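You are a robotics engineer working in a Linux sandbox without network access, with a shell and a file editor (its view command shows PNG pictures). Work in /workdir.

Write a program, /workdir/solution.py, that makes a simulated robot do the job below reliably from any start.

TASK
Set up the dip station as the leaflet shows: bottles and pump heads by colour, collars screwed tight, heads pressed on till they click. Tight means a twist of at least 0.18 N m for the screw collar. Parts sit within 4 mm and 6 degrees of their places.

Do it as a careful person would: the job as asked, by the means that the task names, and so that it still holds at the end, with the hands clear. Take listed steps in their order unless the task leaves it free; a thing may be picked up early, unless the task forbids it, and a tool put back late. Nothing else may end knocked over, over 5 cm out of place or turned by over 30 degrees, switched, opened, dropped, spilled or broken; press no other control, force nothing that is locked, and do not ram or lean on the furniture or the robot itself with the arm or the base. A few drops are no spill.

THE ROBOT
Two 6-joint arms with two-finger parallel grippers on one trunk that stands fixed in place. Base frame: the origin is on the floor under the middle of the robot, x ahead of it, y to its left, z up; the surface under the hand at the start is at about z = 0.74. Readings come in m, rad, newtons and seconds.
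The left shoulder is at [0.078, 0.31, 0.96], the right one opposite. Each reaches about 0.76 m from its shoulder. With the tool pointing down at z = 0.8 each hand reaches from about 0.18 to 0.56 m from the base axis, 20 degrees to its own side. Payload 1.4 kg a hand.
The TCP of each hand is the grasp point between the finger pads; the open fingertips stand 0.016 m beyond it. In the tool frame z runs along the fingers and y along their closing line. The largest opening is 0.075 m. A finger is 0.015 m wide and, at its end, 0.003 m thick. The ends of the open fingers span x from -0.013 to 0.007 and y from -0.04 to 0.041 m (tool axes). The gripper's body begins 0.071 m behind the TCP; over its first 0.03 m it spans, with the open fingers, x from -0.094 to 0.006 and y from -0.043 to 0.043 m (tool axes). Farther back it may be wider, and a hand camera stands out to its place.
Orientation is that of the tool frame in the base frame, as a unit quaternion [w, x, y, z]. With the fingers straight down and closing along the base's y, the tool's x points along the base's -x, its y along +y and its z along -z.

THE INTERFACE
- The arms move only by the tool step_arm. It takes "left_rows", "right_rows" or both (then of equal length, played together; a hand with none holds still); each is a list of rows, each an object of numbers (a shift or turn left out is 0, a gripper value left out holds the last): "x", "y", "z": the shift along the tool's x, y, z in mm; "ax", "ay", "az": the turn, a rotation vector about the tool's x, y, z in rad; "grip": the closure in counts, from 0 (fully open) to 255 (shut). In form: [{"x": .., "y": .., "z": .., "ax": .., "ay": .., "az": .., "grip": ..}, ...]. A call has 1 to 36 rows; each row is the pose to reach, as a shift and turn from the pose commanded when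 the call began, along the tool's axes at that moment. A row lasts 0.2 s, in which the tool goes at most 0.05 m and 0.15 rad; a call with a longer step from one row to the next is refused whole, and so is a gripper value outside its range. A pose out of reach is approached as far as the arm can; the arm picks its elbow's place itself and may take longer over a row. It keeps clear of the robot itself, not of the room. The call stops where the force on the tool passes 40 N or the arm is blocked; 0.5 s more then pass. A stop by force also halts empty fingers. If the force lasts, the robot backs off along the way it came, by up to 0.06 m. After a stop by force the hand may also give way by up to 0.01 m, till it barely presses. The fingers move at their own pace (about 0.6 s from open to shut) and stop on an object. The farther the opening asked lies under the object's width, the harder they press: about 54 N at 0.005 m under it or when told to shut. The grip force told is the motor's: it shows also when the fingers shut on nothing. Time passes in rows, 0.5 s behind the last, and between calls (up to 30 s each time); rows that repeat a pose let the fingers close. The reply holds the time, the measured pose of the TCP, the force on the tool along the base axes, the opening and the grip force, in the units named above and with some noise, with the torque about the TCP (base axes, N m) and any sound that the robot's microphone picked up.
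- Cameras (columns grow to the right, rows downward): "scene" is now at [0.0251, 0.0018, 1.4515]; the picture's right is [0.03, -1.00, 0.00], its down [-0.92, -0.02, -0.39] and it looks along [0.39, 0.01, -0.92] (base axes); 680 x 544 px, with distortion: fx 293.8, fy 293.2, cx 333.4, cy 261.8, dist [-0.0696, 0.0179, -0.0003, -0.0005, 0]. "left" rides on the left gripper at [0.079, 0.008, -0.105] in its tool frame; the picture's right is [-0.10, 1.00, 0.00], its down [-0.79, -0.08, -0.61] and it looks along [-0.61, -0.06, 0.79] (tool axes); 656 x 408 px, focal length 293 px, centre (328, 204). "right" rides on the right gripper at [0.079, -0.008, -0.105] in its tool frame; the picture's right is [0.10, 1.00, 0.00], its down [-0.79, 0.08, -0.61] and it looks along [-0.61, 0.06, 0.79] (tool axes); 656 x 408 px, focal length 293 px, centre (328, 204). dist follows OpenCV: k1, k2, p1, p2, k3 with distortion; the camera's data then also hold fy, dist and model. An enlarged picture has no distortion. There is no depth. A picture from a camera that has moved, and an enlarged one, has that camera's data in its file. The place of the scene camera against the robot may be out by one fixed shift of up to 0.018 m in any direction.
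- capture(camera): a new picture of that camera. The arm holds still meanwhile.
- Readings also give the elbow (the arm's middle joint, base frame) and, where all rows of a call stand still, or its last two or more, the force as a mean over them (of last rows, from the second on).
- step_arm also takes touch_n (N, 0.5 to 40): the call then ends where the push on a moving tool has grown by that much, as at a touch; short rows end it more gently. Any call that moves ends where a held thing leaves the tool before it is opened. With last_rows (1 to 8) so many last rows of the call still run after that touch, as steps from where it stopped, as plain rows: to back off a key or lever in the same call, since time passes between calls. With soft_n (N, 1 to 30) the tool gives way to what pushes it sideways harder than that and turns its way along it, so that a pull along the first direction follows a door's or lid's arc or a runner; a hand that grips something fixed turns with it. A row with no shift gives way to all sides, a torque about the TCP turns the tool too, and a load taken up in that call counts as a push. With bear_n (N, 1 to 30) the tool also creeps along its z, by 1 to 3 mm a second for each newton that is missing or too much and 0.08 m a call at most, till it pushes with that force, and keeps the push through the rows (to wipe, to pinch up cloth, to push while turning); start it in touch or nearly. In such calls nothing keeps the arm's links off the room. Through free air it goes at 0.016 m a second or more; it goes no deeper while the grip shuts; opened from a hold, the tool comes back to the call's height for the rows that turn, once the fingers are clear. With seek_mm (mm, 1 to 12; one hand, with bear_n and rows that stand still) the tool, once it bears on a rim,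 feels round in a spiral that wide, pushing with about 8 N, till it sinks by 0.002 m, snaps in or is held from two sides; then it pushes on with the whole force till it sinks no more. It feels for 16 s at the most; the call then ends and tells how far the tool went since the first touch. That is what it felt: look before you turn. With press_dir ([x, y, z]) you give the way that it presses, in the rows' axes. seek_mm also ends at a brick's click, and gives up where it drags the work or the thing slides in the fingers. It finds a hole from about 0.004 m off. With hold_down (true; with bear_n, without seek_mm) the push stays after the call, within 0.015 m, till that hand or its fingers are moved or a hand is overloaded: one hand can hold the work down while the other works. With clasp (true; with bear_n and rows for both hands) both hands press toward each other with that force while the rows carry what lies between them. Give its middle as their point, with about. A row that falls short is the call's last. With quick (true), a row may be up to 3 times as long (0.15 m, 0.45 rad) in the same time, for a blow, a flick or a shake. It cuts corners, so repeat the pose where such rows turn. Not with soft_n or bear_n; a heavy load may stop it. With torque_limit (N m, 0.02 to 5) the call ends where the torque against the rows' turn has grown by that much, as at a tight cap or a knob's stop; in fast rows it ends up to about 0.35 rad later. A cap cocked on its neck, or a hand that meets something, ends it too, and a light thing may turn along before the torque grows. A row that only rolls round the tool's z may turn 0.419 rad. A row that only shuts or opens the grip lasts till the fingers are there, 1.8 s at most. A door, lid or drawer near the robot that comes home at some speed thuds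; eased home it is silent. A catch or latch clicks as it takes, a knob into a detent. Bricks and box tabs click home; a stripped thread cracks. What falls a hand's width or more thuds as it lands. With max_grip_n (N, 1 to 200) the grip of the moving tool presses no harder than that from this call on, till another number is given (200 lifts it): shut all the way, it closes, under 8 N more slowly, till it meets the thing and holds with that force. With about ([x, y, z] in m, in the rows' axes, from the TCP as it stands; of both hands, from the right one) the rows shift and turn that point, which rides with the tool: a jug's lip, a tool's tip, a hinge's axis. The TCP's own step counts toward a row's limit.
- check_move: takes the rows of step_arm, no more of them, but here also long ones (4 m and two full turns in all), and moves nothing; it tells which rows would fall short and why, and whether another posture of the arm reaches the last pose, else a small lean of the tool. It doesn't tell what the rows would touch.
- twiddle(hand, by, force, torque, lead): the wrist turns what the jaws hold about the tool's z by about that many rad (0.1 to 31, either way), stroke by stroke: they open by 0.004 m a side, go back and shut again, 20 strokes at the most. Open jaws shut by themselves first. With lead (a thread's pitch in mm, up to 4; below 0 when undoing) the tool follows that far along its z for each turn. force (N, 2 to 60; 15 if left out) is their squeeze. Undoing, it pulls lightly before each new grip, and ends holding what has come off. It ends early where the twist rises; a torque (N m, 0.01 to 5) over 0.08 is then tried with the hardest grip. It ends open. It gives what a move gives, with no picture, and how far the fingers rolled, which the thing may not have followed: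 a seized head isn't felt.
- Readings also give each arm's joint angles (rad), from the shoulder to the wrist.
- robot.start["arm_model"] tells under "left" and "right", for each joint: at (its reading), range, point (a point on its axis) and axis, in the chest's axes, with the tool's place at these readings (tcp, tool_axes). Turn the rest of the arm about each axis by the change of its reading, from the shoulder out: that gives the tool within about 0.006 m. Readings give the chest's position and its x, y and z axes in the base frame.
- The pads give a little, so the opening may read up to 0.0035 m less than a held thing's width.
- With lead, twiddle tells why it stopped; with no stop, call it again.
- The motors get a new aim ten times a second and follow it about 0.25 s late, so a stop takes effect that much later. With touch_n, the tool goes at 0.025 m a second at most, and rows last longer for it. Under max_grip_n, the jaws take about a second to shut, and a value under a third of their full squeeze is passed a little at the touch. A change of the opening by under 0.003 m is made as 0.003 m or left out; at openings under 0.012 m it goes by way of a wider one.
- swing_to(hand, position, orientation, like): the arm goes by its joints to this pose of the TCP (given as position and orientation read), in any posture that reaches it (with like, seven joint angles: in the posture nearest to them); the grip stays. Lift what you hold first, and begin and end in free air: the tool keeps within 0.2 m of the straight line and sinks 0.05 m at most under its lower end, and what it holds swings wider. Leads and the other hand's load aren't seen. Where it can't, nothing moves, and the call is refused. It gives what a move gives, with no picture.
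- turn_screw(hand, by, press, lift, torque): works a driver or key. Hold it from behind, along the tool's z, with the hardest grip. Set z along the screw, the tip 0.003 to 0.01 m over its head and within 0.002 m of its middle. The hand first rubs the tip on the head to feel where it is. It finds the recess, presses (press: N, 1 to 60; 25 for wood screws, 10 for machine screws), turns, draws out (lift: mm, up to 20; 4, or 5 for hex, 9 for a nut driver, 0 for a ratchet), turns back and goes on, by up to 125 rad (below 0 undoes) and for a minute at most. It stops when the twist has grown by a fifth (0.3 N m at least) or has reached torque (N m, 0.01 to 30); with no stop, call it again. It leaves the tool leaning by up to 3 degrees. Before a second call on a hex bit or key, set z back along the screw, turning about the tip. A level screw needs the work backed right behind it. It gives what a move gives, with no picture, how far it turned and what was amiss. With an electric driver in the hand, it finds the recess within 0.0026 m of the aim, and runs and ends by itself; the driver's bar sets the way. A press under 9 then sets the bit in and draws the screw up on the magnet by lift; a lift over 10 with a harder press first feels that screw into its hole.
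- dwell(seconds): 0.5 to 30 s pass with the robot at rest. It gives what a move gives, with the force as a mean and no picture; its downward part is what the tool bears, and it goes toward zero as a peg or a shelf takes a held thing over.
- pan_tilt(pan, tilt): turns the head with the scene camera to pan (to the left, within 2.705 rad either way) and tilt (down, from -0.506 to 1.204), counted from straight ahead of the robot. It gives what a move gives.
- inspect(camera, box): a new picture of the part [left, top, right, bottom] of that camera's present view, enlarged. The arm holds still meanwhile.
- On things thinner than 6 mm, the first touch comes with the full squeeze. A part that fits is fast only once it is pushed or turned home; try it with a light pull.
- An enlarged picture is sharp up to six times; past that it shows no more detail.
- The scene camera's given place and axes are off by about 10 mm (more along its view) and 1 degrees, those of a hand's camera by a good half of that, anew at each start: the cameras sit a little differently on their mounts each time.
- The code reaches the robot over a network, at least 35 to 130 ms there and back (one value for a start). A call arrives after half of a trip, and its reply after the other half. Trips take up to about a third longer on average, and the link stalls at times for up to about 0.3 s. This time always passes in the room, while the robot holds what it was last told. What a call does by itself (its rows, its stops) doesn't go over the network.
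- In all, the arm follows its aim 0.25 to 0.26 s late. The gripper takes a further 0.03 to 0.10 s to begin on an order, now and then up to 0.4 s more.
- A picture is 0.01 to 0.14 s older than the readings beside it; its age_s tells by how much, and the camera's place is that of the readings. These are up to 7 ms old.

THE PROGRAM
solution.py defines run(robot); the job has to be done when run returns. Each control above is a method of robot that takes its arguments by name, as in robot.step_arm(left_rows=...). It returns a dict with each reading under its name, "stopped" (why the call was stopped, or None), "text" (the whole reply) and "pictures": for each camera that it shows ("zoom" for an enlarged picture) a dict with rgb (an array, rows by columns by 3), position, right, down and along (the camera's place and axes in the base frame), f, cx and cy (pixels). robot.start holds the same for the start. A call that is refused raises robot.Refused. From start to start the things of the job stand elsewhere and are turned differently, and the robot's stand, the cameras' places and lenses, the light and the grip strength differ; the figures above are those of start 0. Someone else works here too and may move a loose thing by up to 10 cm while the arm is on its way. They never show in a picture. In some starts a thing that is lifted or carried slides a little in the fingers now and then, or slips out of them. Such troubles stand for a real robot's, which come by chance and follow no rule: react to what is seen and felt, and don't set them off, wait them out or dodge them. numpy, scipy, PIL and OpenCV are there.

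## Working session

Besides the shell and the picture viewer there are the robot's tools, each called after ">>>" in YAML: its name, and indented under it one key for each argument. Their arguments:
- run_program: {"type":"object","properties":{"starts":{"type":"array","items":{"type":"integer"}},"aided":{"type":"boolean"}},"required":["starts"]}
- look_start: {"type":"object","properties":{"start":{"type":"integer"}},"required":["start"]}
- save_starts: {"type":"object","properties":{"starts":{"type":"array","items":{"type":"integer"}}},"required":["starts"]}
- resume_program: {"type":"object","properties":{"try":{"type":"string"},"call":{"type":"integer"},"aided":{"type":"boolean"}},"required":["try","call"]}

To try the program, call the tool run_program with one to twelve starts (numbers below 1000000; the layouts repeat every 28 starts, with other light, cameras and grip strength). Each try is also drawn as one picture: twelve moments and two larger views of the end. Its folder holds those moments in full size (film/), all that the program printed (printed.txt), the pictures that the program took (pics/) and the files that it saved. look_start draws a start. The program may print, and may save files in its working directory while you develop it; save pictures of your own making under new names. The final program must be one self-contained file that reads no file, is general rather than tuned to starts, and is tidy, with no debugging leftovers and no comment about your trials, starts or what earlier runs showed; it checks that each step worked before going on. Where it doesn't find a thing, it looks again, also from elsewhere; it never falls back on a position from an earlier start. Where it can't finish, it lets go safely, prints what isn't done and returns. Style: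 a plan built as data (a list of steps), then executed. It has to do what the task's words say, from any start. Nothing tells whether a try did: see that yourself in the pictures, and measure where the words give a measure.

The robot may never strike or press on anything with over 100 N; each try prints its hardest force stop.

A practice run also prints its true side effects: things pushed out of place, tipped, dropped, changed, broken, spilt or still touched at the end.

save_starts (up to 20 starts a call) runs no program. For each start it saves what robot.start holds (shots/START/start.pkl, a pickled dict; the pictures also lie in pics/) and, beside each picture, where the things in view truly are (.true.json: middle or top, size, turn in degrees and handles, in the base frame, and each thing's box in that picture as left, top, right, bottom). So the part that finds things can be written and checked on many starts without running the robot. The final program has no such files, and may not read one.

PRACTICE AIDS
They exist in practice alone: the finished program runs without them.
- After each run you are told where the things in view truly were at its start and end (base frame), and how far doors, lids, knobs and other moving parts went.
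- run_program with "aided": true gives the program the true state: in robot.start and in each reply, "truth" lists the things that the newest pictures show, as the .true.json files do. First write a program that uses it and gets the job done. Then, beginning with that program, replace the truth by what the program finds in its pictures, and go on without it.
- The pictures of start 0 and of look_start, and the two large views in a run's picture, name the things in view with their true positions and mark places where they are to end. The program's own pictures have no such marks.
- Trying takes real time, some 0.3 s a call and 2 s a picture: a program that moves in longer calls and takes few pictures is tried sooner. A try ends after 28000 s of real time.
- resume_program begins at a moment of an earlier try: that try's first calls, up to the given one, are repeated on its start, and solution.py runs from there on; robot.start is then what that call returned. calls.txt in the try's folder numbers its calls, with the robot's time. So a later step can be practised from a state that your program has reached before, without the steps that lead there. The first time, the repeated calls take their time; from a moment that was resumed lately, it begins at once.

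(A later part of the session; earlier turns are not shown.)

```bash
cd /workdir; cat src/a_math.py src/b_solid.py src/c_models.py
```

```text
from collections import namedtuple
from itertools import permutations

import cv2
import numpy as np
from scipy.linalg import block_diag
from scipy.ndimage import distance_transform_edt
from scipy.spatial import ConvexHull
from scipy.spatial.transform import Rotation

MM = 1e-3
DEG = np.pi / 180
UP = np.array([0., 0., 1.])


# ---------------------------------------------------------------- poses

def turn(vector):
    return Rotation.from_rotvec(np.asarray(vector, float)).as_matrix()


def turn_vector(matrix):
    return Rotation.from_matrix(matrix).as_rotvec()


def pose(position=(0, 0, 0), axes=None):
    out = np.eye(4)
    out[:3, 3] = position
    if axes is not None:
        out[:3, :3] = axes
    return out


def upright(position, yaw=0.):
    return pose(position, turn(UP * yaw))


def inverse(p):
    return pose(-p[:3, :3].T @ p[:3, 3], p[:3, :3].T)


def apply(p, points):
    return np.asarray(points) @ p[:3, :3].T + p[:3, 3]


def nudged(p, change):
    """A pose shifted by change[:3] and turned about its own origin by change[3:] (outer axes)."""
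    return pose(p[:3, 3] + change[:3], turn(change[3:]) @ p[:3, :3])


def shifted(p, shift):
    return pose(p[:3, 3] + shift, p[:3, :3])


def difference(a, b):
    """The change that nudges b into a."""
    return np.r_[a[:3, 3] - b[:3, 3], turn_vector(a[:3, :3] @ b[:3, :3].T)]


def tool_axes(heading, lean):
    """Fingers pointing down, leaning out by `lean` toward `heading`, closing along a level line."""
    return turn(UP * heading) @ turn([0, -lean, 0]) @ np.diag([-1., 1., -1.])


def yaw_of(p):
    return np.arctan2(p[1, 0] - p[0, 1], p[0, 0] + p[1, 1])


def tilt_of(p):
    return np.arccos(np.clip(p[2, 2], -1, 1))


def wrap(angle, period=2 * np.pi):
    return (angle + period / 2) % period - period / 2


def norm(v):
    return np.linalg.norm(v, axis=-1)


def unit(v):
    return v / np.maximum(norm(v), 1e-12)[..., None]


# ---------------------------------------------------------------- shapes

PAINTS = ('any', 'hole', 'table', 'finger', 'black', 'red', 'yellow', 'green', 'white', 'wood', 'steel')
TELLING = range(PAINTS.index('black'), len(PAINTS))


class Solid:
    """A convex piece of one paint, from its corner points in mm. Its edges are looked for unless mute."""

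    def __init__(self, points, paint, mute=False):
        points = np.asarray(points, float) * MM
        hull = ConvexHull(points)
        self.points = points[hull.vertices]
        self.paint, self.mute = PAINTS.index(paint), mute
        _, first = np.unique(np.round(hull.equations * [1e4, 1e4, 1e4, 1e5]), axis=0, return_index=True)
        self.planes = hull.equations[first]
        self.low, self.high = points.min(0), points.max(0)
        self.centre = (self.low + self.high) / 2
        self.radius = norm(points - self.centre).max()
        face = np.repeat(np.arange(len(hull.simplices)), 3)
        other = hull.neighbors.ravel()
        ends = np.stack([np.roll(hull.simplices, -k, 1).ravel() for k in (1, 2)], 1)
        left, right = hull.equations[face, :3], hull.equations[other, :3]
        keep = (face < other) & (np.sum(left * right, 1) < 1 - 1e-7)
        self.edges = np.hstack([points[ends[:, 0]], points[ends[:, 1]], left, right])[keep]


def box(x, y, z, paint, **options):
    return Solid([(a, b, c) for a in x for b in y for c in z], paint, **options)


def lathe(profile, paint, sides=24, at=(0, 0), **options):
    """A round piece from (radius, height) pairs."""
    angles = np.arange(sides) * 2 * np.pi / sides
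    grow = 2 / (1 + np.cos(np.pi / sides))
    return Solid([(at[0] + grow * r * np.cos(a), at[1] + grow * r * np.sin(a), z)
                  for r, z in profile for a in angles], paint, **options)


def rounded_box(x, y, z, radius, paint, bevels=(0, 0)):
    """A box with round upright edges, whose lower and upper edges are rounded by the bevels."""
    steps = np.radians([0, 30, 60, 90])
    rings = [(radius - bevel * (1 - np.cos(a)), level + inward * bevel * (1 - np.sin(a)))
             for level, inward, bevel in zip(z, (1, -1), bevels) for a in steps]
    points = [(cx + sx * r * np.cos(a), cy + sy * r * np.sin(a), height) for r, height in rings for a in steps
              for sx, cx in ((-1, x[0] + radius), (1, x[1] - radius)) for sy, cy in ((-1, y[0] + radius), (1, y[1] - radius))]
    return Solid(np.unique(np.round(points, 6), axis=0), paint)


def walls(x, y, z, thickness, paint, **options):
    """Four walls whose outer faces span x and y."""
    return [box((x[0], x[0] + thickness), y, z, paint, **options), box((x[1] - thickness, x[1]), y, z, paint, **options),
            box(x, (y[0], y[0] + thickness), z, paint, **options), box(x, (y[1] - thickness, y[1]), z, paint, **options)]


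class Frame:
    """A place, given in its parent's axes, and the solids that ride on it."""

    def __init__(self, name, solids=(), local=None, parent=None):
        self.name, self.solids, self.parent = name, list(solids), parent
        self.local = np.eye(4) if local is None else local

    @property
    def world(self):
        return self.local if self.parent is None else self.parent.world @ self.local

    @property
    def position(self):
        return self.world[:3, 3]

    def chain(self):
        return [self] + (self.parent.chain() if self.parent else [])

    def hand_to(self, parent):
        world = self.world
        self.parent = parent
        self.local = world if parent is None else inverse(parent.world) @ world


def cast(frames, eye, rays):
    """What each unit ray from the eye meets first: distance, normal, paint, frame and solid numbers."""
    count = len(rays)
    distance, normal = np.full(count, np.inf), np.zeros((count, 3))
    paint, owner, piece = np.zeros(count, int), np.full(count, -1), np.full(count, -1)
    for i, frame in enumerate(frames):
        world = frame.world
        origin, local = apply(inverse(world), eye), rays @ world[:3, :3]
        for j, solid in enumerate(frame.solids):
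            to_centre = solid.centre - origin
            gap = to_centre @ to_centre - solid.radius ** 2
            near = np.flatnonzero(local @ to_centre > np.sqrt(gap)) if gap > 0 else np.arange(count)
            if not len(near):
                continue
            height = solid.planes[:, :3] @ origin + solid.planes[:, 3]
            slope = local[near] @ solid.planes[:, :3].T
            slope[np.abs(slope) < 1e-12] = 1e-12
            along = -height / slope
            entries = np.where(slope < 0, along, -np.inf)
            face = entries.argmax(1)
            enter = entries[np.arange(len(near)), face]
            hit = (enter > 0) & (enter <= np.where(slope > 0, along, np.inf).min(1)) & (enter < distance[near] - 1e-7)
            near = near[hit]
            distance[near], normal[near] = enter[hit], solid.planes[face[hit], :3] @ world[:3, :3].T
            paint[near], owner[near], piece[near] = solid.paint, i, j
    return distance, normal, paint, owner, piece


def gaps(frames, points, cap=0.06):
    """How far each point is from the nearest solid at least, up to a cap."""
    out = np.full(len(points), cap)
    for frame in frames:
        local = apply(inverse(frame.world), points)
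        low, high = np.min([s.low for s in frame.solids], 0), np.max([s.high for s in frame.solids], 0)
        close = np.flatnonzero(np.all((local > low - cap) & (local < high + cap), 1))
        local = local[close]
        for solid in frame.solids:
            near = np.all((local > solid.low - cap) & (local < solid.high + cap), 1)
            gap = (local[near] @ solid.planes[:, :3].T + solid.planes[:, 3]).max(1)
            out[close[near]] = np.minimum(out[close[near]], gap)
    return out


def skin(solids, spacing):
    """Points along the solids' edges, about this far apart."""
    edges = np.vstack([solid.edges for solid in solids])
    points = np.vstack([np.linspace(e[:3], e[3:6], int(norm(e[3:6] - e[:3]) / spacing) + 2) for e in edges])
    return points[np.unique(np.round(points / spacing), axis=0, return_index=True)[1]]


# ---------------------------------------------------------------- the things of the job (mm, origin at the foot)

COLOURS = ('red', 'yellow', 'green')
POCKET_Y = (85, 0, -85)
RACK_Y = (60, 0, -60)
PLATE_TOP, POCKET_TOP, RECESS_X, RECESS_TOP = 6, 46.3, -67.7, 14
NECK_TOP, FLANGE, BARREL_TOP, STEM_TOP, RACK_TOP = 122, 110, 132, 152, 120
THREAD_START, THREAD_END, PITCH, SOCKET = 116, 110, 3, 10


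def station_solids(labels):
    solids = [box((-104.8, 35.3), (-134.9, 134.9), (0, PLATE_TOP), 'black'),
              box((-47.3, -22.6), (-157, 157), (0, 3), 'black'),
              *walls((RECESS_X - 29.5, RECESS_X + 29.5), (-114.4, 114.4), (PLATE_TOP, RECESS_TOP), 4, 'black')]
    for y, colour in zip(POCKET_Y, labels):
        solids += walls((-30.5, 30.5), (y - 30.5, y + 30.5), (PLATE_TOP, POCKET_TOP), 6, 'black')
        solids.append(box((-30.7, -29.5), (y - 26.2, y + 26.2), (26, 44.4), colour))
    return solids


def bottle_solids(colour):
    return [rounded_box((-24, 24), (-24, 24), (0, 102), 5.4, colour, bevels=(1, 5)),
            lathe([(13.3, 102), (13.3, NECK_TOP)], colour), lathe([(9.2, 121), (9.2, 122.05)], 'hole'),
            box((-24.2, 24.2), (-18.1, 18.1), (49.6, 90.4), 'white'), box((-18.1, 18.1), (-24.2, 24.2), (49.6, 90.4), 'white')]


def head_solids(colour):
    """The spout points along -x."""
    cap = [(14, 20.5), (14.7, 20.8), (15, 21.5), (15, 23), (14.7, 23.7), (14, 24)]
    return [lathe([(12.9, 0), (12.9, 21)], colour), lathe(cap, colour),
            rounded_box((-47.8, 0), (-3.5, 3.5), (14, 20.8), 1.3, colour, bevels=(1.2, 1.2)),
            rounded_box((-47.8, -41), (-3.4, 3.4), (8.7, 14.3), 1.3, colour, bevels=(1.2, 1.2))]


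RACK = [box((-35, 35), (-100, 100), (0, 3.9), 'wood'), box((-21.7, 21.7), (-99.8, 99.8), (111.8, 119.6), 'wood'),
        *(box((-21.7, 21.7), (side * 90.2, side * 99.8), (3.9, 119.6), 'wood') for side in (-1, 1))]
PUMP = [lathe([(3, 0), (3, 69.3)], 'white', 12), lathe([(3, 69.3), (7.9, 79.5), (7.9, FLANGE)], 'white'),
        lathe([(13, FLANGE), (13, 111.8)], 'white'), lathe([(6.9, 111.8), (6.9, BARREL_TOP - 1), (6, BARREL_TOP)], 'white'),
        lathe([(4.45, BARREL_TOP), (4.45, STEM_TOP - 1), (3.6, STEM_TOP)], 'white', 16)]
COLLAR = [lathe([(18.9, 0), (18.9, 18)], 'white'), lathe([(7.5, 17), (7.5, 18.05)], 'hole')]
PAN = [rounded_box((-25, 25), (-110, 110), (0, 24), 6, 'steel', bevels=(5, 0))]
PALM = [box((-94, 2), (-43, 43), (-101, -70), 'finger', mute=True)]

# period: the turn after which a thing looks the same; it is pinched at a height, across a width, from some headings,
# with its axis through this point of the tool.
Kind = namedtuple('Kind', 'period height width headings point')
TIP, ALL_ROUND = np.array([-3, 0, 9]) * MM, np.arange(0, 360, 15)
KINDS = {'station': Kind(360, 0, 0, (), TIP), 'rack': Kind(180, 0, 0, (), TIP),
         'pan': Kind(180, 21 * MM, 50 * MM, (90, 270), TIP),
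         'bottle': Kind(90, 78 * MM, 48 * MM, (0, 90, 180, 270), np.array([-4, 0, 1]) * MM),
         'pump': Kind(15, 125.5 * MM, 13.8 * MM, ALL_ROUND, TIP),
         'collar': Kind(15, 12.5 * MM, 37.6 * MM, ALL_ROUND, TIP),
         'head': Kind(360, 15 * MM, 28 * MM, ALL_ROUND[np.abs(wrap(ALL_ROUND, 180)) <= 45], TIP)}


def finger_solids(side, with_bar):
    """One finger in tool axes, its pad at y = 0; side is the sign of y in which it opens."""
    knee = [(6.5, .5, -12.7), (6.5, 6.9, -12.7), (-29.2, .5, -12.7), (-29.2, 4.5, -12.7)]
    tip = [(5.9, .5, 14), (5.9, 2.8, 14), (-5.9, .5, 16), (-5.9, 1.8, 16), (3, .5, 16), (3, 1.8, 16),
           (-11.9, .5, 9.8), (-11.9, 2.5, 9.8)]
    root = [(6.5, 3.5, -51.2), (6.5, 22.8, -51.2), (-58.8, 2.3, -51.2), (-58.8, 12.5, -51.2),
            (6.5, 3.5, -60), (6.5, 23, -60), (-65.6, 2.3, -60), (-65.6, 14.5, -60)]
    return [*(Solid(np.array(points) * [1, side, 1], 'finger') for points in (tip + knee, knee + root)),
            box((-70, 7.5), (-36 * side * with_bar, 24 * side), (-76 if with_bar else -63, -58), 'finger', mute=True)]


# Each paint's range of redness, blueness and brightness against the grey fingers, and how sharply that range ends.
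SHADES = {'table': ((-.24, .1, 3.9), (-.12, .24, 5.5), (.04, .04, .2)),
          'black': ((-.09, -.05, 2.3), (.03, .1, 4.5), (.04, .04, .2)),
          'finger': ((-.07, -.05, 2.5), (.04, .08, 4.6), (.04, .04, .2)),
          'red': ((.6, -.45, 3), (2, .3, 5.2), (.2, .2, .2)),
          'yellow': ((.12, -2.8, 3), (.5, -.65, 5.3), (.08, .2, .2)),
          'green': ((-1.4, -1, 3), (-.4, -.2, 5.1), (.12, .1, .2)),
          'white': ((-.06, -.13, 4.3), (.07, .05, 5.8), (.04, .04, .2)),
          'steel': ((-.2, -.2, 3.5), (.08, .2, 5.8), (.04, .04, .2)),
          'wood': ((.13, -.55, 3.6), (.35, -.22, 5.2), (.06, .08, .2))}
SHADE_LOW, SHADE_HIGH, SHADE_SLACK = (
    np.array([SHADES.get(paint, ((-9,) * 3, (9,) * 3, (1,) * 3))[k] for paint in PAINTS], float) for k in range(3))
FINGER_BRIGHTNESS = 4.25
```

```bash
cd /workdir; cat src/d_vision.py
```

```text
# ---------------------------------------------------------------- pictures

class Picture:
    """A camera picture that rides on a frame whose axes are right, down and along."""

    def __init__(self, data, frame, gripper, tint):
        self.frame, self.gripper, self.tint = frame, gripper, tint
        self.f, self.centre = data['f'], np.array([data['cx'], data['cy']]) - 0.5
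        self.raw = np.asarray(data['rgb'])
        self.size = np.array(self.raw.shape[1::-1])
        self.rgb = cv2.GaussianBlur(self.raw.astype(np.float32), (0, 0), 0.8)
        self.slopes = [cv2.Scharr(self.rgb, cv2.CV_32F, *d, scale=1 / 32) for d in ((1, 0), (0, 1))]

    def project(self, points):
        local = apply(inverse(self.frame.world), points)
        return local[..., :2] * self.f / np.maximum(local[..., 2:], 1e-3) + self.centre, local[..., 2]

    def rays(self, pixels):
        local = np.hstack([(pixels - self.centre) / self.f, np.ones((len(pixels), 1))])
        return unit(local) @ self.frame.world[:3, :3].T

    def inside(self, pixels, margin=2):
        return np.all((pixels >= margin) & (pixels <= self.size - 1 - margin), -1)

    def shows(self, points):
        pixels, depth = self.project(points)
        return np.any(self.inside(pixels, -30) & (depth > 0))

    def covered(self, frames):
        """A mask of the pixels that these frames' solids cover."""
        mask = np.zeros(self.raw.shape[:2], np.uint8)
        for frame in frames:
            for solid in frame.solids:
                pixels, depth = self.project(apply(frame.world, solid.points))
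                if np.sum(depth > 0.005) > 2:
                    cv2.fillConvexPoly(mask, cv2.convexHull(pixels[depth > 0.005].round().astype(np.int32)), 1)
        return mask


def sample(image, pixels):
    pixels = np.asarray(pixels, np.float32)
    flat = pixels.reshape(-1, 2)
    rows = -(-len(flat) // 1024)
    padded = np.resize(flat, (rows, 1024, 2))
    values = cv2.remap(image, padded, None, cv2.INTER_LINEAR, borderMode=cv2.BORDER_REPLICATE)
    return values.reshape(rows * 1024, -1)[:len(flat)].reshape(*pixels.shape[:-1], -1)


def shade(rgb):
    """Redness, blueness and brightness, all as logarithms."""
    r, g, b = np.moveaxis(np.log(rgb + 10.), -1, 0)
    return np.stack([r - g, b - g, (r + g + b) / 3], -1)


def likeness(shades, paint):
    """How well each shade suits its paint, from 0 to 1."""
    off = np.maximum(np.maximum(SHADE_LOW[paint] - shades, shades - SHADE_HIGH[paint]), 0) / SHADE_SLACK[paint]
    return np.exp(-0.5 * np.sum(off ** 2, -1))


def outline(picture, frames, wanted, spacing=4.):
    """Points on the wanted frames' visible edges, with their picture normals and the paint on both sides."""
    eye = picture.frame.position
    frames = frames + picture.gripper
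    found = [(np.zeros((0, 3)), np.zeros((0, 2)), np.zeros(0, int), np.zeros(0, int))]
    for i, frame in enumerate(frames):
        pieces = [j for j, solid in enumerate(frame.solids) if not solid.mute]
        if frame not in wanted or not pieces:
            continue
        world = frame.world
        edges = np.vstack([frame.solids[j].edges for j in pieces])
        piece = np.concatenate([np.full(len(frame.solids[j].edges), j) for j in pieces])
        sight = apply(inverse(world), eye) - edges[:, :3]
        left, right = np.sum(edges[:, 6:9] * sight, 1) > 0, np.sum(edges[:, 9:] * sight, 1) > 0
        sharp = np.sum(edges[:, 6:9] * edges[:, 9:], 1) < np.cos(40 * DEG)
        keep = (left != right) | (sharp & left & right)
        a, b, piece = apply(world, edges[keep, :3]), apply(world, edges[keep, 3:6]), piece[keep]
        (pa, da), (pb, db) = picture.project(a), picture.project(b)
        length = np.where((da > 0.015) & (db > 0.015), np.minimum(norm(pb - pa), 900), 0)
        total = np.cumsum(length)
        marks = np.arange(spacing / 2, total[-1] if len(total) else 0, spacing)
        k = np.searchsorted(total, marks)
        share = np.clip((marks - total[k]) / np.maximum(length[k], 1e-9) + 1, 0, 1)
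        tangent = unit(pb - pa)[k]
        found.append((a[k] + (b - a)[k] * share[:, None], tangent[:, ::-1] * [1, -1], np.full(len(k), i), piece[k]))
    points, normals, owner, piece = (np.concatenate(part) for part in zip(*found))
    pixels, _ = picture.project(points)
    keep = picture.inside(pixels, 3)
    points, normals, owner, piece, pixels = points[keep], normals[keep], owner[keep], piece[keep], pixels[keep]
    if not len(points):
        return None
    rays = picture.rays(np.vstack([pixels + side * normals for side in (-0.7, 0.7, -3, 3)]))
    distance, normal, paint, hit_owner, hit_piece = (
        v.reshape(4, len(points), *v.shape[1:]) for v in cast(frames, eye, rays))
    own = (hit_owner[:2] == owner) & (hit_piece[:2] == piece)
    reach = norm(points - eye)
    step = 1.5 * MM + 5 * reach / picture.f
    unhidden = np.all(own | (distance[:2] > reach - step), 0)
    differs = (paint[0] != paint[1]) | (np.sum(normal[0] * normal[1], 1) < 0.8) | \
        (np.abs(np.minimum(distance[0], 9) - np.minimum(distance[1], 9)) > 3 * step)
    finger = PAINTS.index('finger')
    own_paint = np.where(own[0], paint[0], paint[1])
    clear = np.where(own_paint == finger, paint[0] != paint[1], ~np.any((paint == finger) & (distance < reach - 8 * MM), 0))
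    keep = own.any(0) & unhidden & differs & clear
    sides = np.where(paint[:2] == paint[2:], paint[:2], 0).T
    if not keep.any():
        return None
    solid = (100 * owner + piece)[keep]
    return dict(points=points[keep], pixels=pixels[keep], normals=normals[keep], sides=sides[keep], piece=piece[keep],
                owner=np.array(frames)[owner[keep]], plain=(paint[0] == paint[1])[keep], trust=np.bincount(solid)[solid] ** -.5)


def edge_candidates(picture, edge, reach, count=4):
    """For each outline point, the likeliest real edges along its normal: offsets in pixels and weights."""
    offsets = np.arange(-reach - 3, reach + 4.)
    normals = edge['normals'][:, None]
    tangents = normals[..., ::-1] * [1, -1]
    line = edge['pixels'][:, None] + offsets[:, None] * normals
    lines = np.stack([line + k * tangents for k in (-1.3, 0, 1.3)])
    gx, gy, rgb = (sample(image, lines).mean(0) for image in (*picture.slopes, picture.rgb))
    across = norm(gx * normals[..., :1] + gy * normals[..., 1:])
    along = norm(gx * tangents[..., :1] + gy * tangents[..., 1:])
    before, here, after = across[:, 2:-4], across[:, 3:-3], across[:, 4:-2]
    shades = shade(rgb) - picture.tint
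    suits = likeness(shades[:, 1:-5], edge['sides'][:, :1]) * likeness(shades[:, 5:-1], edge['sides'][:, 1:])
    suits = np.maximum(suits, likeness(shades[:, :-6], edge['sides'][:, :1]) * likeness(shades[:, 6:], edge['sides'][:, 1:]))
    floor = (1.2 + 0.02 * rgb[:, 3:-3].mean(-1)) * np.where(edge['plain'], 1, 1.8)[:, None]
    weight = here ** 2 / (here ** 2 + floor ** 2) * (here ** 2 / (here ** 2 + along[:, 3:-3] ** 2 + 1e-6)) ** 6
    weight *= (0.03 + 0.97 * suits) * ((here >= before) & (here > after)) * picture.inside(line[:, 3:-3])
    fine = offsets[3:-3] + 0.5 * (before - after) / np.minimum(before - 2 * here + after, -1e-6)
    best = np.argsort(-weight, 1)[:, :count]
    weight = np.take_along_axis(weight, best, 1)
    return np.where(weight > 0, np.take_along_axis(fine, best, 1), 0), weight


def edge_jacobian(picture, edge, free):
    """How far each outline point moves along its normal when the free frames are nudged."""
    axes = picture.frame.world[:3, :3]
    local = apply(inverse(picture.frame.world), edge['points'])
    flat = edge['normals'] * picture.f / local[:, 2:]
    pull = np.c_[flat, -np.sum(flat * local[:, :2], 1) / local[:, 2]] @ axes.T
    jacobian = np.zeros((len(pull), 6 * len(free)))
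    for k, frame in enumerate(free):
        carried = np.zeros(len(pull))
        for owner in set(edge['owner']):
            carried[edge['owner'] == owner] = frame in owner.chain()
        carried -= frame in picture.frame.chain()
        jacobian[:, 6 * k:6 * k + 6] = carried[:, None] * np.c_[pull, np.cross(edge['points'] - frame.position, pull)]
    return jacobian


def spread(shift, angle):
    """Square root of a pose's covariance, from mm and degrees (one number or one for each axis)."""
    return np.diag(np.r_[np.ones(3) * shift * MM, np.ones(3) * angle * DEG])


class Fit:
    """Moves the free frames, within the root of their covariance, till the wanted edges lie on those in the pictures."""

    STRAY = 0.15

    def __init__(self, pictures, frames, wanted, free, root):
        self.pictures, self.frames, self.wanted, self.free, self.root = pictures, frames, wanted, free, root
        self.first = [frame.local for frame in free]
        self.turns = [np.eye(3) if f.parent is None else f.parent.world[:3, :3] for f in free]
        self.state = np.zeros(len(root))
        self.random = np.random.default_rng(0)
        if not self.measure(3):
            return
        reach = int(min(3 * np.percentile(norm(self.jacobian), 80), 50))
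        for width in [w for w in (reach, reach // 2, reach // 4) if w > 4] + [4, 3]:
            if not self.measure(width):
                break
            step = self.explore(width) if width > 4 else np.zeros_like(self.state)
            self.move(self.settle(step, (2., 1.4, 1., 1., .9, .9)) if width > 3 else self.finish())

    def measure(self, width):
        parts = []
        for picture in self.pictures:
            edge = outline(picture, self.frames, self.wanted)
            if edge:
                parts.append((edge_jacobian(picture, edge, self.free) @ self.root,
                              *edge_candidates(picture, edge, width), edge['owner'], edge['trust']))
        self.owner, self.agreement, self.covariance = [], np.zeros(0), np.eye(len(self.state))
        if parts:
            self.jacobian, self.offsets, self.weights, self.owner, self.trust = (np.concatenate(part) for part in zip(*parts))
        return bool(parts)

    def explore(self, width):
        """The best of many random steps, drawn ever more narrowly."""
        pick = self.random.permutation(len(self.offsets))[:500]
        jacobian, grid = self.jacobian[pick], np.arange(-width - 6, width + 6.5, 0.5)
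        size = len(self.state)
        normal = jacobian.T @ jacobian / len(pick)
        best = np.zeros((1, size))
        for blur, scatter, count in ((max(width / 6, 1.5), width * .7, 2500), (max(width / 10, 1.3), width / 4, 1500),
                                     (1.2, width / 9, 1000)):
            table = np.log(self.STRAY + np.max(self.weights[pick, :, None] * np.exp(
                -0.5 * ((grid - self.offsets[pick, :, None]) / blur) ** 2), 1))
            root = np.linalg.cholesky(np.linalg.inv(np.eye(size) * (width / scatter) ** 2 / 3 + normal / scatter ** 2))
            steps = np.vstack([best, best[self.random.integers(len(best), size=count)] +
                               self.random.normal(size=(count, size)) @ root.T])
            cells = np.clip(((steps @ jacobian.T - grid[0]) * 2 + .5).astype(int), 0, len(grid) - 1)
            score = table[np.arange(len(pick)), cells].sum(1) * 0.4 - 0.5 * np.sum((steps + self.state) ** 2, 1)
            best = steps[np.argsort(-score)[:12]]
        settled = [self.settle(step, (2., 1.4, 1., 1.)) for step in [*best[:6], np.zeros(size)]]
        return max(settled, key=self.merit)

    def merit(self, step):
        misses = self.offsets - (self.jacobian @ step)[:, None]
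        match = np.max(self.weights * np.exp(-0.5 * misses ** 2), 1)
        return 0.4 * np.log(self.STRAY + match).sum() - 0.5 * np.sum((step + self.state) ** 2)

    def solve(self, step, blur, trust=1.):
        """The step that best meets the edges near those of the given step, and its information matrix."""
        near = self.weights * np.exp(-0.5 * ((self.offsets - (self.jacobian @ step)[:, None]) / blur) ** 2)
        share = near * np.reshape(trust, (-1, 1)) / (near.sum(1, keepdims=True) + self.STRAY) / blur ** 2
        normal = (self.jacobian.T * share.sum(1)) @ self.jacobian + np.eye(len(step))
        return np.linalg.solve(normal, self.jacobian.T @ np.sum(share * self.offsets, 1) - self.state), normal

    def settle(self, step, blurs):
        for blur in blurs:
            step, _ = self.solve(step, blur)
        return step

    def finish(self):
        """The last step, in which the points of one solid count for less: gloss and shadow shift whole edges."""
        step = self.settle(np.zeros_like(self.state), (.9,) * 3)
        self.agreement = np.max((self.weights > 0.15) * (np.abs(self.offsets - (self.jacobian @ step)[:, None]) < 1.4), 1)
        step, normal = self.solve(step, .9, self.trust)
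        self.covariance = np.linalg.inv(normal)
        return step

    def move(self, step):
        self.state = self.state + step
        changes = (self.root @ self.state).reshape(-1, 6)
        for frame, first, axes, change in zip(self.free, self.first, self.turns, changes):
            frame.local = nudged(first, np.r_[axes.T @ change[:3], axes.T @ change[3:]])

    def undo(self):
        for frame, first in zip(self.free, self.first):
            frame.local = first

    def support(self, frame=None):
        """The share of the outline (of one frame, or of all) that was found, and how many points that is."""
        found = self.agreement[[frame in (None, owner) for owner in self.owner]]
        return found.sum() / max(len(found), 1), int(found.sum())

    def weakest(self):
        """The share of the outline that was found, counted for the level shift of the last frame that it backs least."""
        if not len(self.owner):
            return 0.
        pull = np.linalg.solve(self.root.T, self.jacobian.T)[-6:-4] * MM
        found, whole = (pull * self.agreement) @ pull.T, pull @ pull.T
        return np.linalg.eigvals(np.linalg.solve(whole + 1e-3 * np.eye(2), found)).real.min()


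def paint_match(picture, frames, thing):
    """How well the colours suit a thing where it should show, how well the table beside it, and how much of it shows."""
    pixels, depth = picture.project(apply(thing.world, thing.skin))
    low, high = pixels[depth > 0.005].min(0, initial=1e4), pixels[depth > 0.005].max(0, initial=-1e4)
    grid = np.random.default_rng(0).random((900, 2)) * (high - low + 16) + low - 8
    eye, rays = picture.frame.position, picture.rays(grid)
    whole = np.sum(cast([thing], eye, rays)[3] == 0)
    _, _, paint, owner, _ = cast([thing] + [f for f in frames + picture.gripper if f is not thing], eye, rays)
    shades = shade(sample(picture.rgb, grid)) - picture.tint
    suits, table = likeness(shades, paint), likeness(shades, PAINTS.index('table'))
    shows, beside = (owner == 0) & picture.inside(grid), (paint == PAINTS.index('table')) & picture.inside(grid)
    if not shows.any():
        return 0., 0., 0.
    return min(suits[shows].mean(), 2 * (1 - table[shows].mean())), table[beside].sum() / (beside.sum() + 5), shows.sum() / whole


def paint_marks(picture, solids, place):
    """Points on a thing at this place with the paint that shows there, and points just beside it with paint -1."""
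    model, eye = Frame('', solids, place), picture.frame.position
    corners = apply(place, np.vstack([solid.points for solid in solids]))
    sight = unit(corners.mean(0) - eye)
    right = unit(np.cross(sight, UP + 0.01))
    across = np.array([right, np.cross(sight, right)])
    flat = (corners - corners.mean(0)) @ across.T
    step = np.sqrt(np.prod(np.ptp(flat, axis=0)) / 160)
    grid = np.stack(np.meshgrid(*(np.arange(low - 2.5 * step, high + 2.5 * step, step)
                                  for low, high in zip(flat.min(0), flat.max(0)))), -1)
    rays = unit(corners.mean(0) + grid.reshape(-1, 2) @ across - eye)
    distance, _, paint, owner, _ = cast([model], eye, rays)
    gap, nearest = distance_transform_edt((owner < 0).reshape(grid.shape[:2]), return_indices=True)
    distance = distance[np.ravel_multi_index(nearest, grid.shape[:2]).ravel()]
    keep = np.where(owner < 0, np.abs(gap.ravel() - 2) < 0.5, paint != PAINTS.index('hole'))
    return (eye + rays * distance[:, None] - place[:3, 3])[keep], np.where(owner < 0, -1, paint)[keep]


def scan(picture, solids, rests, known, centre, span, count=3):
    """The likeliest poses, by colour, of a thing that lies in one of these rests within a span round a centre."""
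    cell, level, border = 4 * MM, 8 * MM, 64
    shades = shade(picture.rgb) - picture.tint
    open_view = 1 - picture.covered(known + picture.gripper)
    table = likeness(shades, PAINTS.index('table'))
    contrast = {paint: likeness(shades, paint) - table for paint in {s.paint for s in solids if s.paint in TELLING}}
    contrast[-1] = -np.max(list(contrast.values()), 0)
    contrast = {paint: (image * open_view).astype(np.float32) for paint, image in contrast.items()}
    sx, sy = (np.asarray(span) / cell).astype(int)
    cells = np.stack(np.meshgrid(np.arange(-sx - border, sx + border + 1), np.arange(-sy - border, sy + border + 1),
                                 [0], indexing='ij'), -1)[:, :, 0] * cell + centre
    layers, scores = {}, []
    for rest in rests:
        marks, paints = paint_marks(picture, solids, shifted(rest, centre))
        score = np.zeros((2 * sx + 1, 2 * sy + 1), np.float32)
        for mark, paint in zip(marks + rest[:3, 3], paints):
            if paint in contrast:
                key = paint, round(mark[2] / level)
                if key not in layers:
                    pixels, depth = picture.project(cells + UP * key[1] * level)
                    layers[key] = sample(contrast[paint], pixels)[..., 0] * picture.inside(pixels) * (depth > 0)
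                i, j = np.clip(np.round(mark[:2] / cell).astype(int) + border, 0, 2 * border)
                weight = 0.3 / np.sum(paints < 0) if paint < 0 else 0.7 / np.sum(paints >= 0)
                score += weight * layers[key][i:i + 2 * sx + 1, j:j + 2 * sy + 1]
        scores.append(score)
    scores, found = np.array(scores), []
    for _ in range(count):
        k, i, j = np.unravel_index(scores.argmax(), scores.shape)
        if scores[k, i, j] < 0.25:
            break
        found.append(shifted(rests[k], cells[i + border, j + border]))
        scores[k, max(i - 5, 0):i + 6, max(j - 5, 0):j + 6] = 0
    return found
```

```bash
cd /workdir; cat src/f_scene.py src/g_plan.py
```

```text
# ---------------------------------------------------------------- the scene

TABLE = 0.74
SHAPE_ERROR = spread(0.15, 0.1)

Sighting = namedtuple('Sighting', 'change certainty share count weakest match ground shown missing')


class Thing(Frame):
    def __init__(self, kind, solids, colour=None):
        super().__init__(f'{colour} {kind}' if colour else kind, solids)
        self.kind, self.colour, self.found, self.seated = KINDS[kind], colour, False, False
        self.skin = skin(solids, 9 * MM)

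    @property
    def loose(self):
        """Whether it lies on the table, free to be moved."""
        return len(self.kind.headings) > 0 and not self.seated and not self.parent and \
            apply(self.world, self.skin)[:, 2].min() < TABLE + 3 * MM

    def doubt(self, shift, rise, tilt, spin):
        """A spread in mm and degrees; a round thing's spin can't be seen, and is left alone."""
        return spread((shift, shift, rise), (tilt, tilt, spin if self.kind.period > 30 else 0))

    def on_table(self, shift, spin):
        return self.doubt(shift, 0.1, 0.03, spin)

    def in_grip(self, shift, swing):
        """A spread in tool axes: between the pads a thing may slide, swing about their line and, if round, spin."""
        lever = self.local[:3, :3] @ UP * -self.kind.height
        spin = self.local[:3, 2] * (self.kind.period == 360) * 3 * swing * DEG
        root = np.c_[spread((shift, .3, shift), (.4, swing, .4)), np.r_[0, 0, 0, spin]]
        root[:3] += np.cross(root[3:].T, lever).T
        return root

    def rests(self):
        """The ways it may stand on the table, as finely turned as its length asks."""
        period = self.kind.period
        if not len(self.kind.headings):
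            return [upright((0, 0, 0), yaw * DEG) for yaw in range(-20, 21, 5)]
        step = max(10 * MM / norm(self.skin[:, :2]).max() / DEG, 5)
        return [upright((0, 0, 0), yaw * DEG) for yaw in np.linspace(0, period, int(period / step) + 1, endpoint=False)]


class Scene:
    """What is known of the things and the arms, and how pictures add to it."""

    def __init__(self, robot):
        self.belief, self.hands = Belief(), []
        self.hands += [Hand(robot, side, self.belief, self.hands) for side in ('left', 'right')]
        self.table = Frame('table', [box((200, 720), (-500, 500), (-20, 0), 'table', mute=True),
                                     box((-500, 1500), (-1000, 1000), (-200, -.1), 'any', mute=True)], pose(UP * TABLE))
        self.station, self.rack = Thing('station', station_solids(['any'] * 3)), Thing('rack', RACK)
        self.pan = Thing('pan', PAN)
        self.bottles = {colour: Thing('bottle', bottle_solids(colour), colour) for colour in COLOURS}
        self.heads = {colour: Thing('head', head_solids(colour), colour) for colour in COLOURS}
        self.pumps, self.collars = [Thing('pump', PUMP) for _ in range(3)], [Thing('collar', COLLAR) for _ in range(3)]
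        self.things = [self.station, self.rack, *self.bottles.values(), self.pan, *self.collars, *self.heads.values(),
                       *self.pumps]
        self.label_votes = np.zeros((3, 3))

    def known(self, *but):
        return [thing for thing in self.things if thing.found and thing not in but]

    def place(self, thing, place, doubt):
        """Sets what is believed of a thing's place anew."""
        thing.parent, thing.local, thing.found = None, place, True
        self.belief.loosen(thing, doubt, keep=0)

    def pick_up(self, hand, thing):
        """Takes a thing as held: the pads have centred it, and squared it to their faces."""
        thing.hand_to(hand.frame)
        hand.held, thing.seated = thing, False
        middle = thing.local @ pose(UP * thing.kind.height)
        for axis in (2, 0, 1) if len(thing.kind.headings) <= 4 else (2,):
            if abs(middle[1, axis]) < 0.5:
                middle = nudged(middle, np.r_[0, 0, 0, np.cross(middle[:3, axis], middle[:3, axis] * [1, 0, 1])])
        thing.local = shifted(middle, [0, -middle[1, 3], 0]) @ pose(-UP * thing.kind.height)
        self.belief.loosen(thing, thing.in_grip(2, 1), keep=0)
        self.belief.loosen(hand.frame, 2 * hand.SLACK)

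    def calibrate_camera(self, hand):
        """Finds how the camera sits on the gripper, and its tint, from the fingers at three openings."""
        pictures = []
        for opening in (25 * MM, 50 * MM, FULL_OPENING):
            hand.still(3, opening)
            pictures.append(hand.picture())
        seen = pictures[-1]
        inner = cv2.erode(seen.covered(seen.gripper[1:]), np.ones((41, 41))) > 0
        hand.tint[:] = (np.median(shade(seen.rgb[inner]), 0) - UP * FINGER_BRIGHTNESS) * [1, 1, .5]
        fingers = [finger for picture in pictures for finger in picture.gripper[1:]]
        fit = Fit(pictures, [], fingers, [hand.camera], spread(7, .45))
        if fit.support()[0] < 0.4:
            fit.undo()
            raise Trouble(f"the {hand.side} camera doesn't show its fingers as expected")

    def sight(self, pictures, wanted, chief=None):
        """What the pictures tell, by the wanted things' edges, of all that is believed. Changes nothing."""
        cameras = [picture.frame.parent for picture in pictures]
        hands = [hand for hand in self.hands if hand.frame in cameras or hand.held in wanted]
        rows = np.vstack([self.belief.rows(hand.dependence()) for hand in hands] + [
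            self.belief.rows({thing: np.kron(np.eye(2), thing.parent.world[:3, :3] if thing.parent else np.eye(3))})
            for thing in wanted[::-1]])
        shared = rows @ self.belief.covariance
        root = np.linalg.cholesky(shared @ rows.T + np.kron(np.eye(len(rows) // 6), SHAPE_ERROR ** 2))
        frames = [self.table] + self.known() + [part for hand in self.hands if hand.frame not in cameras
                                                for part in (hand.frame, *hand.fingers)]
        fit = Fit(pictures, frames, wanted, [hand.frame for hand in hands] + wanted[::-1], root)
        colours = max(paint_match(picture, frames, wanted[0]) for picture in pictures)
        fit.undo()
        gain = np.linalg.solve(root, shared).T
        missing = [thing for thing in wanted if fit.support(thing)[0] < 0.35 and list(fit.owner).count(thing) > 15]
        return Sighting(gain @ fit.state, gain @ (np.eye(len(root)) - fit.covariance) @ gain.T, *fit.support(chief),
                        fit.weakest(), *colours, missing)

    def accept(self, sighting):
        self.belief.covariance -= sighting.certainty
        for thing in self.known():
            thing.local = nudged(thing.local, sighting.change[self.belief.blocks[thing]])
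        for hand in self.hands:
            hand.correct(sighting.change)

    def look(self, hand, focus=None, zoom=None):
        """Takes a picture, enlarged round a point if one is given, and sharpens by it all but the focus."""
        pictures = [hand.picture(zoom)]
        landmarks = [thing for thing in self.known(focus) if any(p.shows(apply(thing.world, thing.skin)) for p in pictures)]
        if landmarks:
            sighting = self.sight(pictures, landmarks)
            if sighting.share > 0.45 and sighting.count > 50:
                self.accept(sighting)
                for thing in sighting.missing:
                    if thing.loose and zoom is None:
                        self.find_again(pictures[0], thing)
        return pictures

    def confirm(self, pictures, thing, wider, *beside):
        """True if a thing shows about where it is believed to be, or within a wider spread; its place is then sharpened.
        What is held is also looked for lower down, as it may have slid."""
        believed, covariance = thing.local, self.belief.covariance.copy()
        trials = [(0.12, believed, covariance, self.sight(pictures, [thing, *beside], thing))]
        self.belief.covariance = covariance.copy()
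        self.belief.loosen(thing, wider)
        for slide in np.arange(0, min(thing.skin[:, 2].max() - thing.kind.height, 0.04) if thing.parent else 0.001, 0.008):
            if slide and max(trial[3].share * trial[3].match for trial in trials) > 0.5:
                break
            thing.local = believed @ pose(-UP * slide)
            trials.append((0, thing.local, self.belief.covariance, self.sight(pictures, [thing, *beside], thing)))
        _, thing.local, self.belief.covariance, sighting = max(trials, key=lambda t: t[0] + t[3].share + t[3].weakest + t[3].match)
        good = sighting.share > 0.45 and sighting.count >= 12 and sighting.match > 0.6
        if good:
            self.accept(sighting)
        else:
            thing.local, self.belief.covariance = believed, covariance
        return good

    def find_again(self, picture, thing):
        """Searches round the place of a thing that doesn't show there. It keeps that place if it isn't found."""
        before = thing.world
        if self.find(picture, thing, before[:2, 3], (0.12, 0.12)):
            return True
        self.place(thing, before, thing.on_table(1.5, 1.5))
        return False

    def find(self, picture, thing, centre=(0.48, 0), span=(0.25, 0.54)):
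        """Searches a picture for a thing on the table."""
        thing.found, trials = False, []
        for place in scan(picture, thing.solids, thing.rests(), self.known(), np.r_[centre, TABLE], span):
            self.place(thing, place, thing.on_table(9, 8))
            sighting = self.sight([picture], [thing])
            there = nudged(place, sighting.change[self.belief.blocks[thing]])
            if sighting.share > 0.55 and sighting.weakest > 0.35 and sighting.count >= 15 and sighting.match > 0.7 and \
                    sighting.ground > 0.5 and sighting.shown > (0.8 if thing is self.pan else 0.55) and gaps(self.known(thing), apply(there, thing.skin)).min() > -3 * MM:
                trials.append((sighting.share * sighting.match * np.sqrt(sighting.shown), place, sighting))
        thing.found = bool(trials)
        if trials:
            _, thing.local, sighting = max(trials, key=lambda trial: trial[0])
            self.accept(sighting)
        return thing.found

    def read_labels(self, picture):
        """Adds up how well each pocket's label suits each colour."""
        if not self.station.found:
            return
        eye, frames = picture.frame.position, [self.station] + self.known(self.station) + picture.gripper
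        for votes, y in zip(self.label_votes, POCKET_Y):
            points = apply(self.station.world, np.array([(-30.7, y + dy, z) for dy in range(-22, 23, 4) for z in (28, 40)]) * MM)
            pixels, depth = picture.project(points)
            shows = (cast(frames, eye, unit(points - eye))[0] > norm(points - eye) - 2 * MM) & picture.inside(pixels) & (depth > 0)
            shades = shade(sample(picture.rgb, pixels)) - picture.tint
            votes += [likeness(shades, PAINTS.index(colour)) @ shows for colour in COLOURS]

    def labels(self):
        """The colours of the pockets from left to right, or None while they aren't clear."""
        order = max(permutations(range(3)), key=lambda order: self.label_votes[range(3), order].sum())
        votes = self.label_votes[range(3), order]
        return [COLOURS[k] for k in order] if np.all(votes > 5 + 0.6 * self.label_votes.sum(1)) else None


# ---------------------------------------------------------------- planning

LEANS = np.arange(0, 81, 10) * DEG
BACK_OFF = 45 * MM
BODY = np.array([(x, y, z, 17) for x in (-8, -36, -66, -80) for y in (-28, 0, 28) for z in (-75, -95)] +
                [(-44, 0, -118, 42), (-44, 0, -150, 42), (20, 0, -118, 18), (45, 0, -120, 15), (68, 0, -120, 15)]) * MM
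FINGER_SKIN = skin(finger_solids(1, True)[:2], 8 * MM)

# Tool places for the left hand, mirrored for the right one: x, y, z over the table, heading and lean in degrees.
PARK = (0.46, 0.37, 0.27, -55, 45)

Place = namedtuple('Place', 'pose lift')
Hop = namedtuple('Hop', 'hand grasp place')


def view_pose(hand, view):
    x, y, z, heading, lean = view
    return pose((x, y * hand.sign, TABLE + z), tool_axes(heading * hand.sign * DEG, lean * DEG))


def watch_pose(hand, point):
    """The parking pose, with the fingers raised so far that a point shows below their tips."""
    sight = point - view_pose(hand, PARK)[:3, 3]
    return view_pose(hand, (*PARK[:4], min(np.arctan2(norm(sight[:2]) + 0.13, -sight[2]) / DEG - 19, 62)))


def swung(p, centre, angle, rise=0.):
    """A pose turned about the upright through a centre."""
    return upright(centre + UP * rise, angle) @ pose(-centre) @ p


def grasp_of(kind, heading, lean):
    """The tool's pose in the axes of the thing that it holds."""
    return pose(UP * kind.height, tool_axes(heading, lean)) @ pose(-kind.point)


def backed_off(poses, distance=BACK_OFF):
    return poses @ pose(-UP * distance)


def raised(poses, height):
    return pose(UP * height) @ poses


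class Planner:
    """Chooses grasps and ways that are in reach and clear of what is known."""

    def __init__(self, scene):
        self.scene = scene
        x, y, z = scene.hands[0].linkage.base / MM
        self.trunk = Frame('trunk', [box((-200, x + 90), (-y - 130, y + 130), (0, z - 55), 'any'),
                                     box((-100, 40), (-50, 50), (0, 1600), 'any')])

    def balls(self, hand, poses, angles):
        """Centres and radii of balls that cover the gripper's body, its camera and the forearm."""
        joints = hand.linkage.reach(angles + hand.calibration[:6])[1] + hand.calibration[10:13]
        gripper = np.vstack([BODY, np.r_[apply(hand.camera.local, -UP * 9 * MM), 17 * MM]])
        forearm = [joints[:, 1] + share * (joints[:, 2] - joints[:, 1]) for share in (.5, .75, 1)] + [joints[:, 3]]
        centres = np.concatenate([gripper[:, :3] @ poses[:, :3, :3].transpose(0, 2, 1) + poses[:, None, :3, 3],
                                  np.stack(forearm, 1)], 1)
        return centres, np.r_[gripper[:, 3], [42 * MM] * 4]

    def clearance(self, hand, poses, opening, thing=None, carried=False, parked=False):
        """For each pose the room to the joints' limits, and the gaps at the fingers and at all else that moves."""
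        scene, angles = self.scene, hand.postures(poses)
        room, fingers, body = hand.linkage.room(angles), np.zeros(len(poses)), np.zeros(len(poses))
        reached = room > 0
        if not reached.any():
            return room, fingers, body
        poses, obstacles = poses[reached], [scene.table, self.trunk] + scene.known(thing, hand.held)
        points = np.vstack([(FINGER_SKIN + [0, opening / 2, 0]) * [1, side, 1] for side in (1, -1)] +
                           ([apply(thing.local, thing.skin)] if carried else []))
        points = points @ poses[:, :3, :3].transpose(0, 2, 1) + poses[:, None, :3, 3]
        fingers[reached] = gaps(obstacles, points.reshape(-1, 3)).reshape(len(poses), -1).min(1)
        centres, radii = self.balls(hand, poses, angles[reached])
        gap = gaps(obstacles, centres.reshape(-1, 3)).reshape(len(poses), -1) - radii
        other = next(h for h in scene.hands if h is not hand)
        other_pose = view_pose(other, PARK) if parked else other.pose
        other_centres, other_radii = self.balls(other, other_pose[None], other.postures([other_pose]))
        apart = norm(centres[:, :, None] - other_centres) - radii[:, None] - other_radii
        body[reached] = np.minimum(gap.min(1), apart.min((1, 2)) - 15 * MM)
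        return room, fingers, body

    def ease(self, hand, thing, place):
        """How easy each grasp (by lean and heading) is for the thing at a place; 0 where it can't be had."""
        kind = thing.kind
        poses = place.pose @ np.array([grasp_of(kind, h * DEG, lean) for lean in LEANS for h in kind.headings])
        ease = np.where(np.abs(poses[:, 2, 1]) < 0.3, 1., 0.)
        for stage, extra in ((poses, 10), (raised(poses, place.lift), 0), (backed_off(poses), 14), (backed_off(poses, 20 * MM), 14)):
            live = ease > 0
            if live.any():
                room, fingers, body = self.clearance(hand, stage[live], kind.width + extra * MM, thing, parked=True)
                ease[live] = np.min([ease[live], (room - 0.04) / 0.3, (body - 2 * MM) / (12 * MM), fingers / (1.2 * MM)], 0)
        angles = hand.postures(poses)
        comfort = 1 - 0.15 * np.abs(angles[:, 4]) - 0.05 * np.abs(angles[:, 5]) - 0.05 * np.abs(angles[:, 3] - 0.5)
        return (np.maximum(ease, 0) * comfort).reshape(len(LEANS), -1)

    def hop(self, thing, goal, relays):
        """The first grasp and place on the easiest way to a goal, by way of relay places where one grasp won't do."""
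        kind, hands = thing.kind, self.scene.hands
        places, eases = [], []
        for more in ([Place(thing.world, self.way_out(thing)), goal], *relays):
            places += more
            eases += [np.array([self.ease(hand, thing, place) for hand in hands]) for place in more]
            table = np.array(eases).reshape(len(places), len(hands), len(LEANS), 360 // kind.period, -1)
            best = table.max(3).reshape(len(places), -1)
            links = np.minimum(best[:, None], best)
            cost = 1 + 0.6 / np.maximum(links.max(2), 1e-9)
            to_goal = np.where(np.arange(len(places)) == 1, 0, np.inf)
            for _ in range(3):
                to_goal = np.minimum(to_goal, (cost + to_goal).min(1))
            first = 1 + np.argmin((cost[0] + to_goal)[1:])
            total = cost[0, first] + to_goal[first]
            if total < (3.4 if len(places) == 2 else 6.5):
                break
        if total > 1e3:
            raise Trouble(f'no grasp takes the {thing.name} to its place')
        side, lean, heading = np.unravel_index(links[0, first].argmax(), table[0, :, :, 0].shape)
        here, there = (kind.headings[table[k, side, lean, :, heading].argmax() * table.shape[4] + heading] for k in (0, first))
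        place = Place(places[first].pose @ upright((0, 0, 0), (there - here) * DEG), places[first].lift)
        return Hop(hands[side], grasp_of(kind, here * DEG, LEANS[lean]), place), first == 1

    def arc(self, thing):
        """The hand, lean and two headings between which a round thing can be turned farthest where it sits."""
        headings, arcs = np.arange(-90, 91, 5) * DEG, []
        for hand in self.scene.hands:
            for lean in np.array([50, 60, 70]) * DEG:
                poses = pose(thing.position) @ np.array([grasp_of(thing.kind, heading, lean) for heading in headings])
                room, fingers, body = self.clearance(hand, poses, thing.kind.width + 10 * MM, thing, parked=True)
                ends = np.flatnonzero(np.diff(np.r_[0, (room > 0.1) & (fingers > 1.5 * MM) & (body > 12 * MM), 0]))
                arcs += [(min(b - a, 19) - 3 * lean, hand, lean, headings[b - 1], headings[a]) for a, b in ends.reshape(-1, 2)]
        if not arcs:
            raise Trouble(f'there is no room to turn the {thing.name}')
        return max(arcs, key=lambda arc: arc[0])[1:]

    def way_out(self, thing):
        """How far a thing has to be lifted from where it is."""
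        return (FLANGE + 12) * MM if thing in self.scene.pumps and tilt_of(thing.world) < 0.5 else 30 * MM

    def route(self, hand, goal, step):
        """The shortest clear way of a few: straight, or over what lies between."""
        start, routes = hand.pose, [[goal]]
        for rise in np.arange(0, 0.22, 0.03):
            top = max(start[2, 3], goal[2, 3]) + rise
            for inward in (0, 0.06, 0.13):
                ends = [shifted(p, UP * (top - p[2, 3]) + inward * unit((hand.linkage.base - p[:3, 3]) * [1, 1, 0]))
                        for p in (start, goal)]
                lifted, over = (raised(p, min(top - p[2, 3], 0.06)) for p in (start, goal))
                routes += [[ends[0], goal], [ends[1], goal], [*ends, goal], [lifted, *ends, over, goal]]
        routes.sort(key=lambda route: norm(np.diff([p[:3, 3] for p in [start] + route], axis=0)).sum())
        best = -np.inf, None
        for route in routes:
            for long_way in (False, True):
                legs = list(zip([start] + route, route))
                path = np.concatenate([between(a, b, 12 * MM, long_way and norm(difference(a, b)[3:]) > 1) for a, b in legs])
                angles = hand.postures(path)
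                if hand.linkage.room(angles)[len(path) // 8:].min() <= 0.02 or \
                        np.abs(np.diff([hand.angles, *angles], axis=0)).max() > 0.5:
                    continue
                _, fingers, body = self.clearance(hand, path, hand.opening, hand.held, hand.held is not None)
                gap = np.minimum(fingers, body)
                from_ends = [gap[k] - 4 * MM + 0.2 * norm(path[:, :3, 3] - path[k, :3, 3]) for k in (0, -1)]
                spare = np.min(gap - np.minimum(16 * MM, np.min(from_ends, 0)))
                if spare > best[0]:
                    best = spare, np.concatenate([between(a, b, step, long_way and norm(difference(a, b)[3:]) > 1)
                                                  for a, b in legs]), gap.min()
                if spare >= 0:
                    return best[1]
                break
        if best[1] is None or best[0] < -10 * MM:
            raise Trouble(f'no clear way for the {hand.side} hand')
        return best[1]
```

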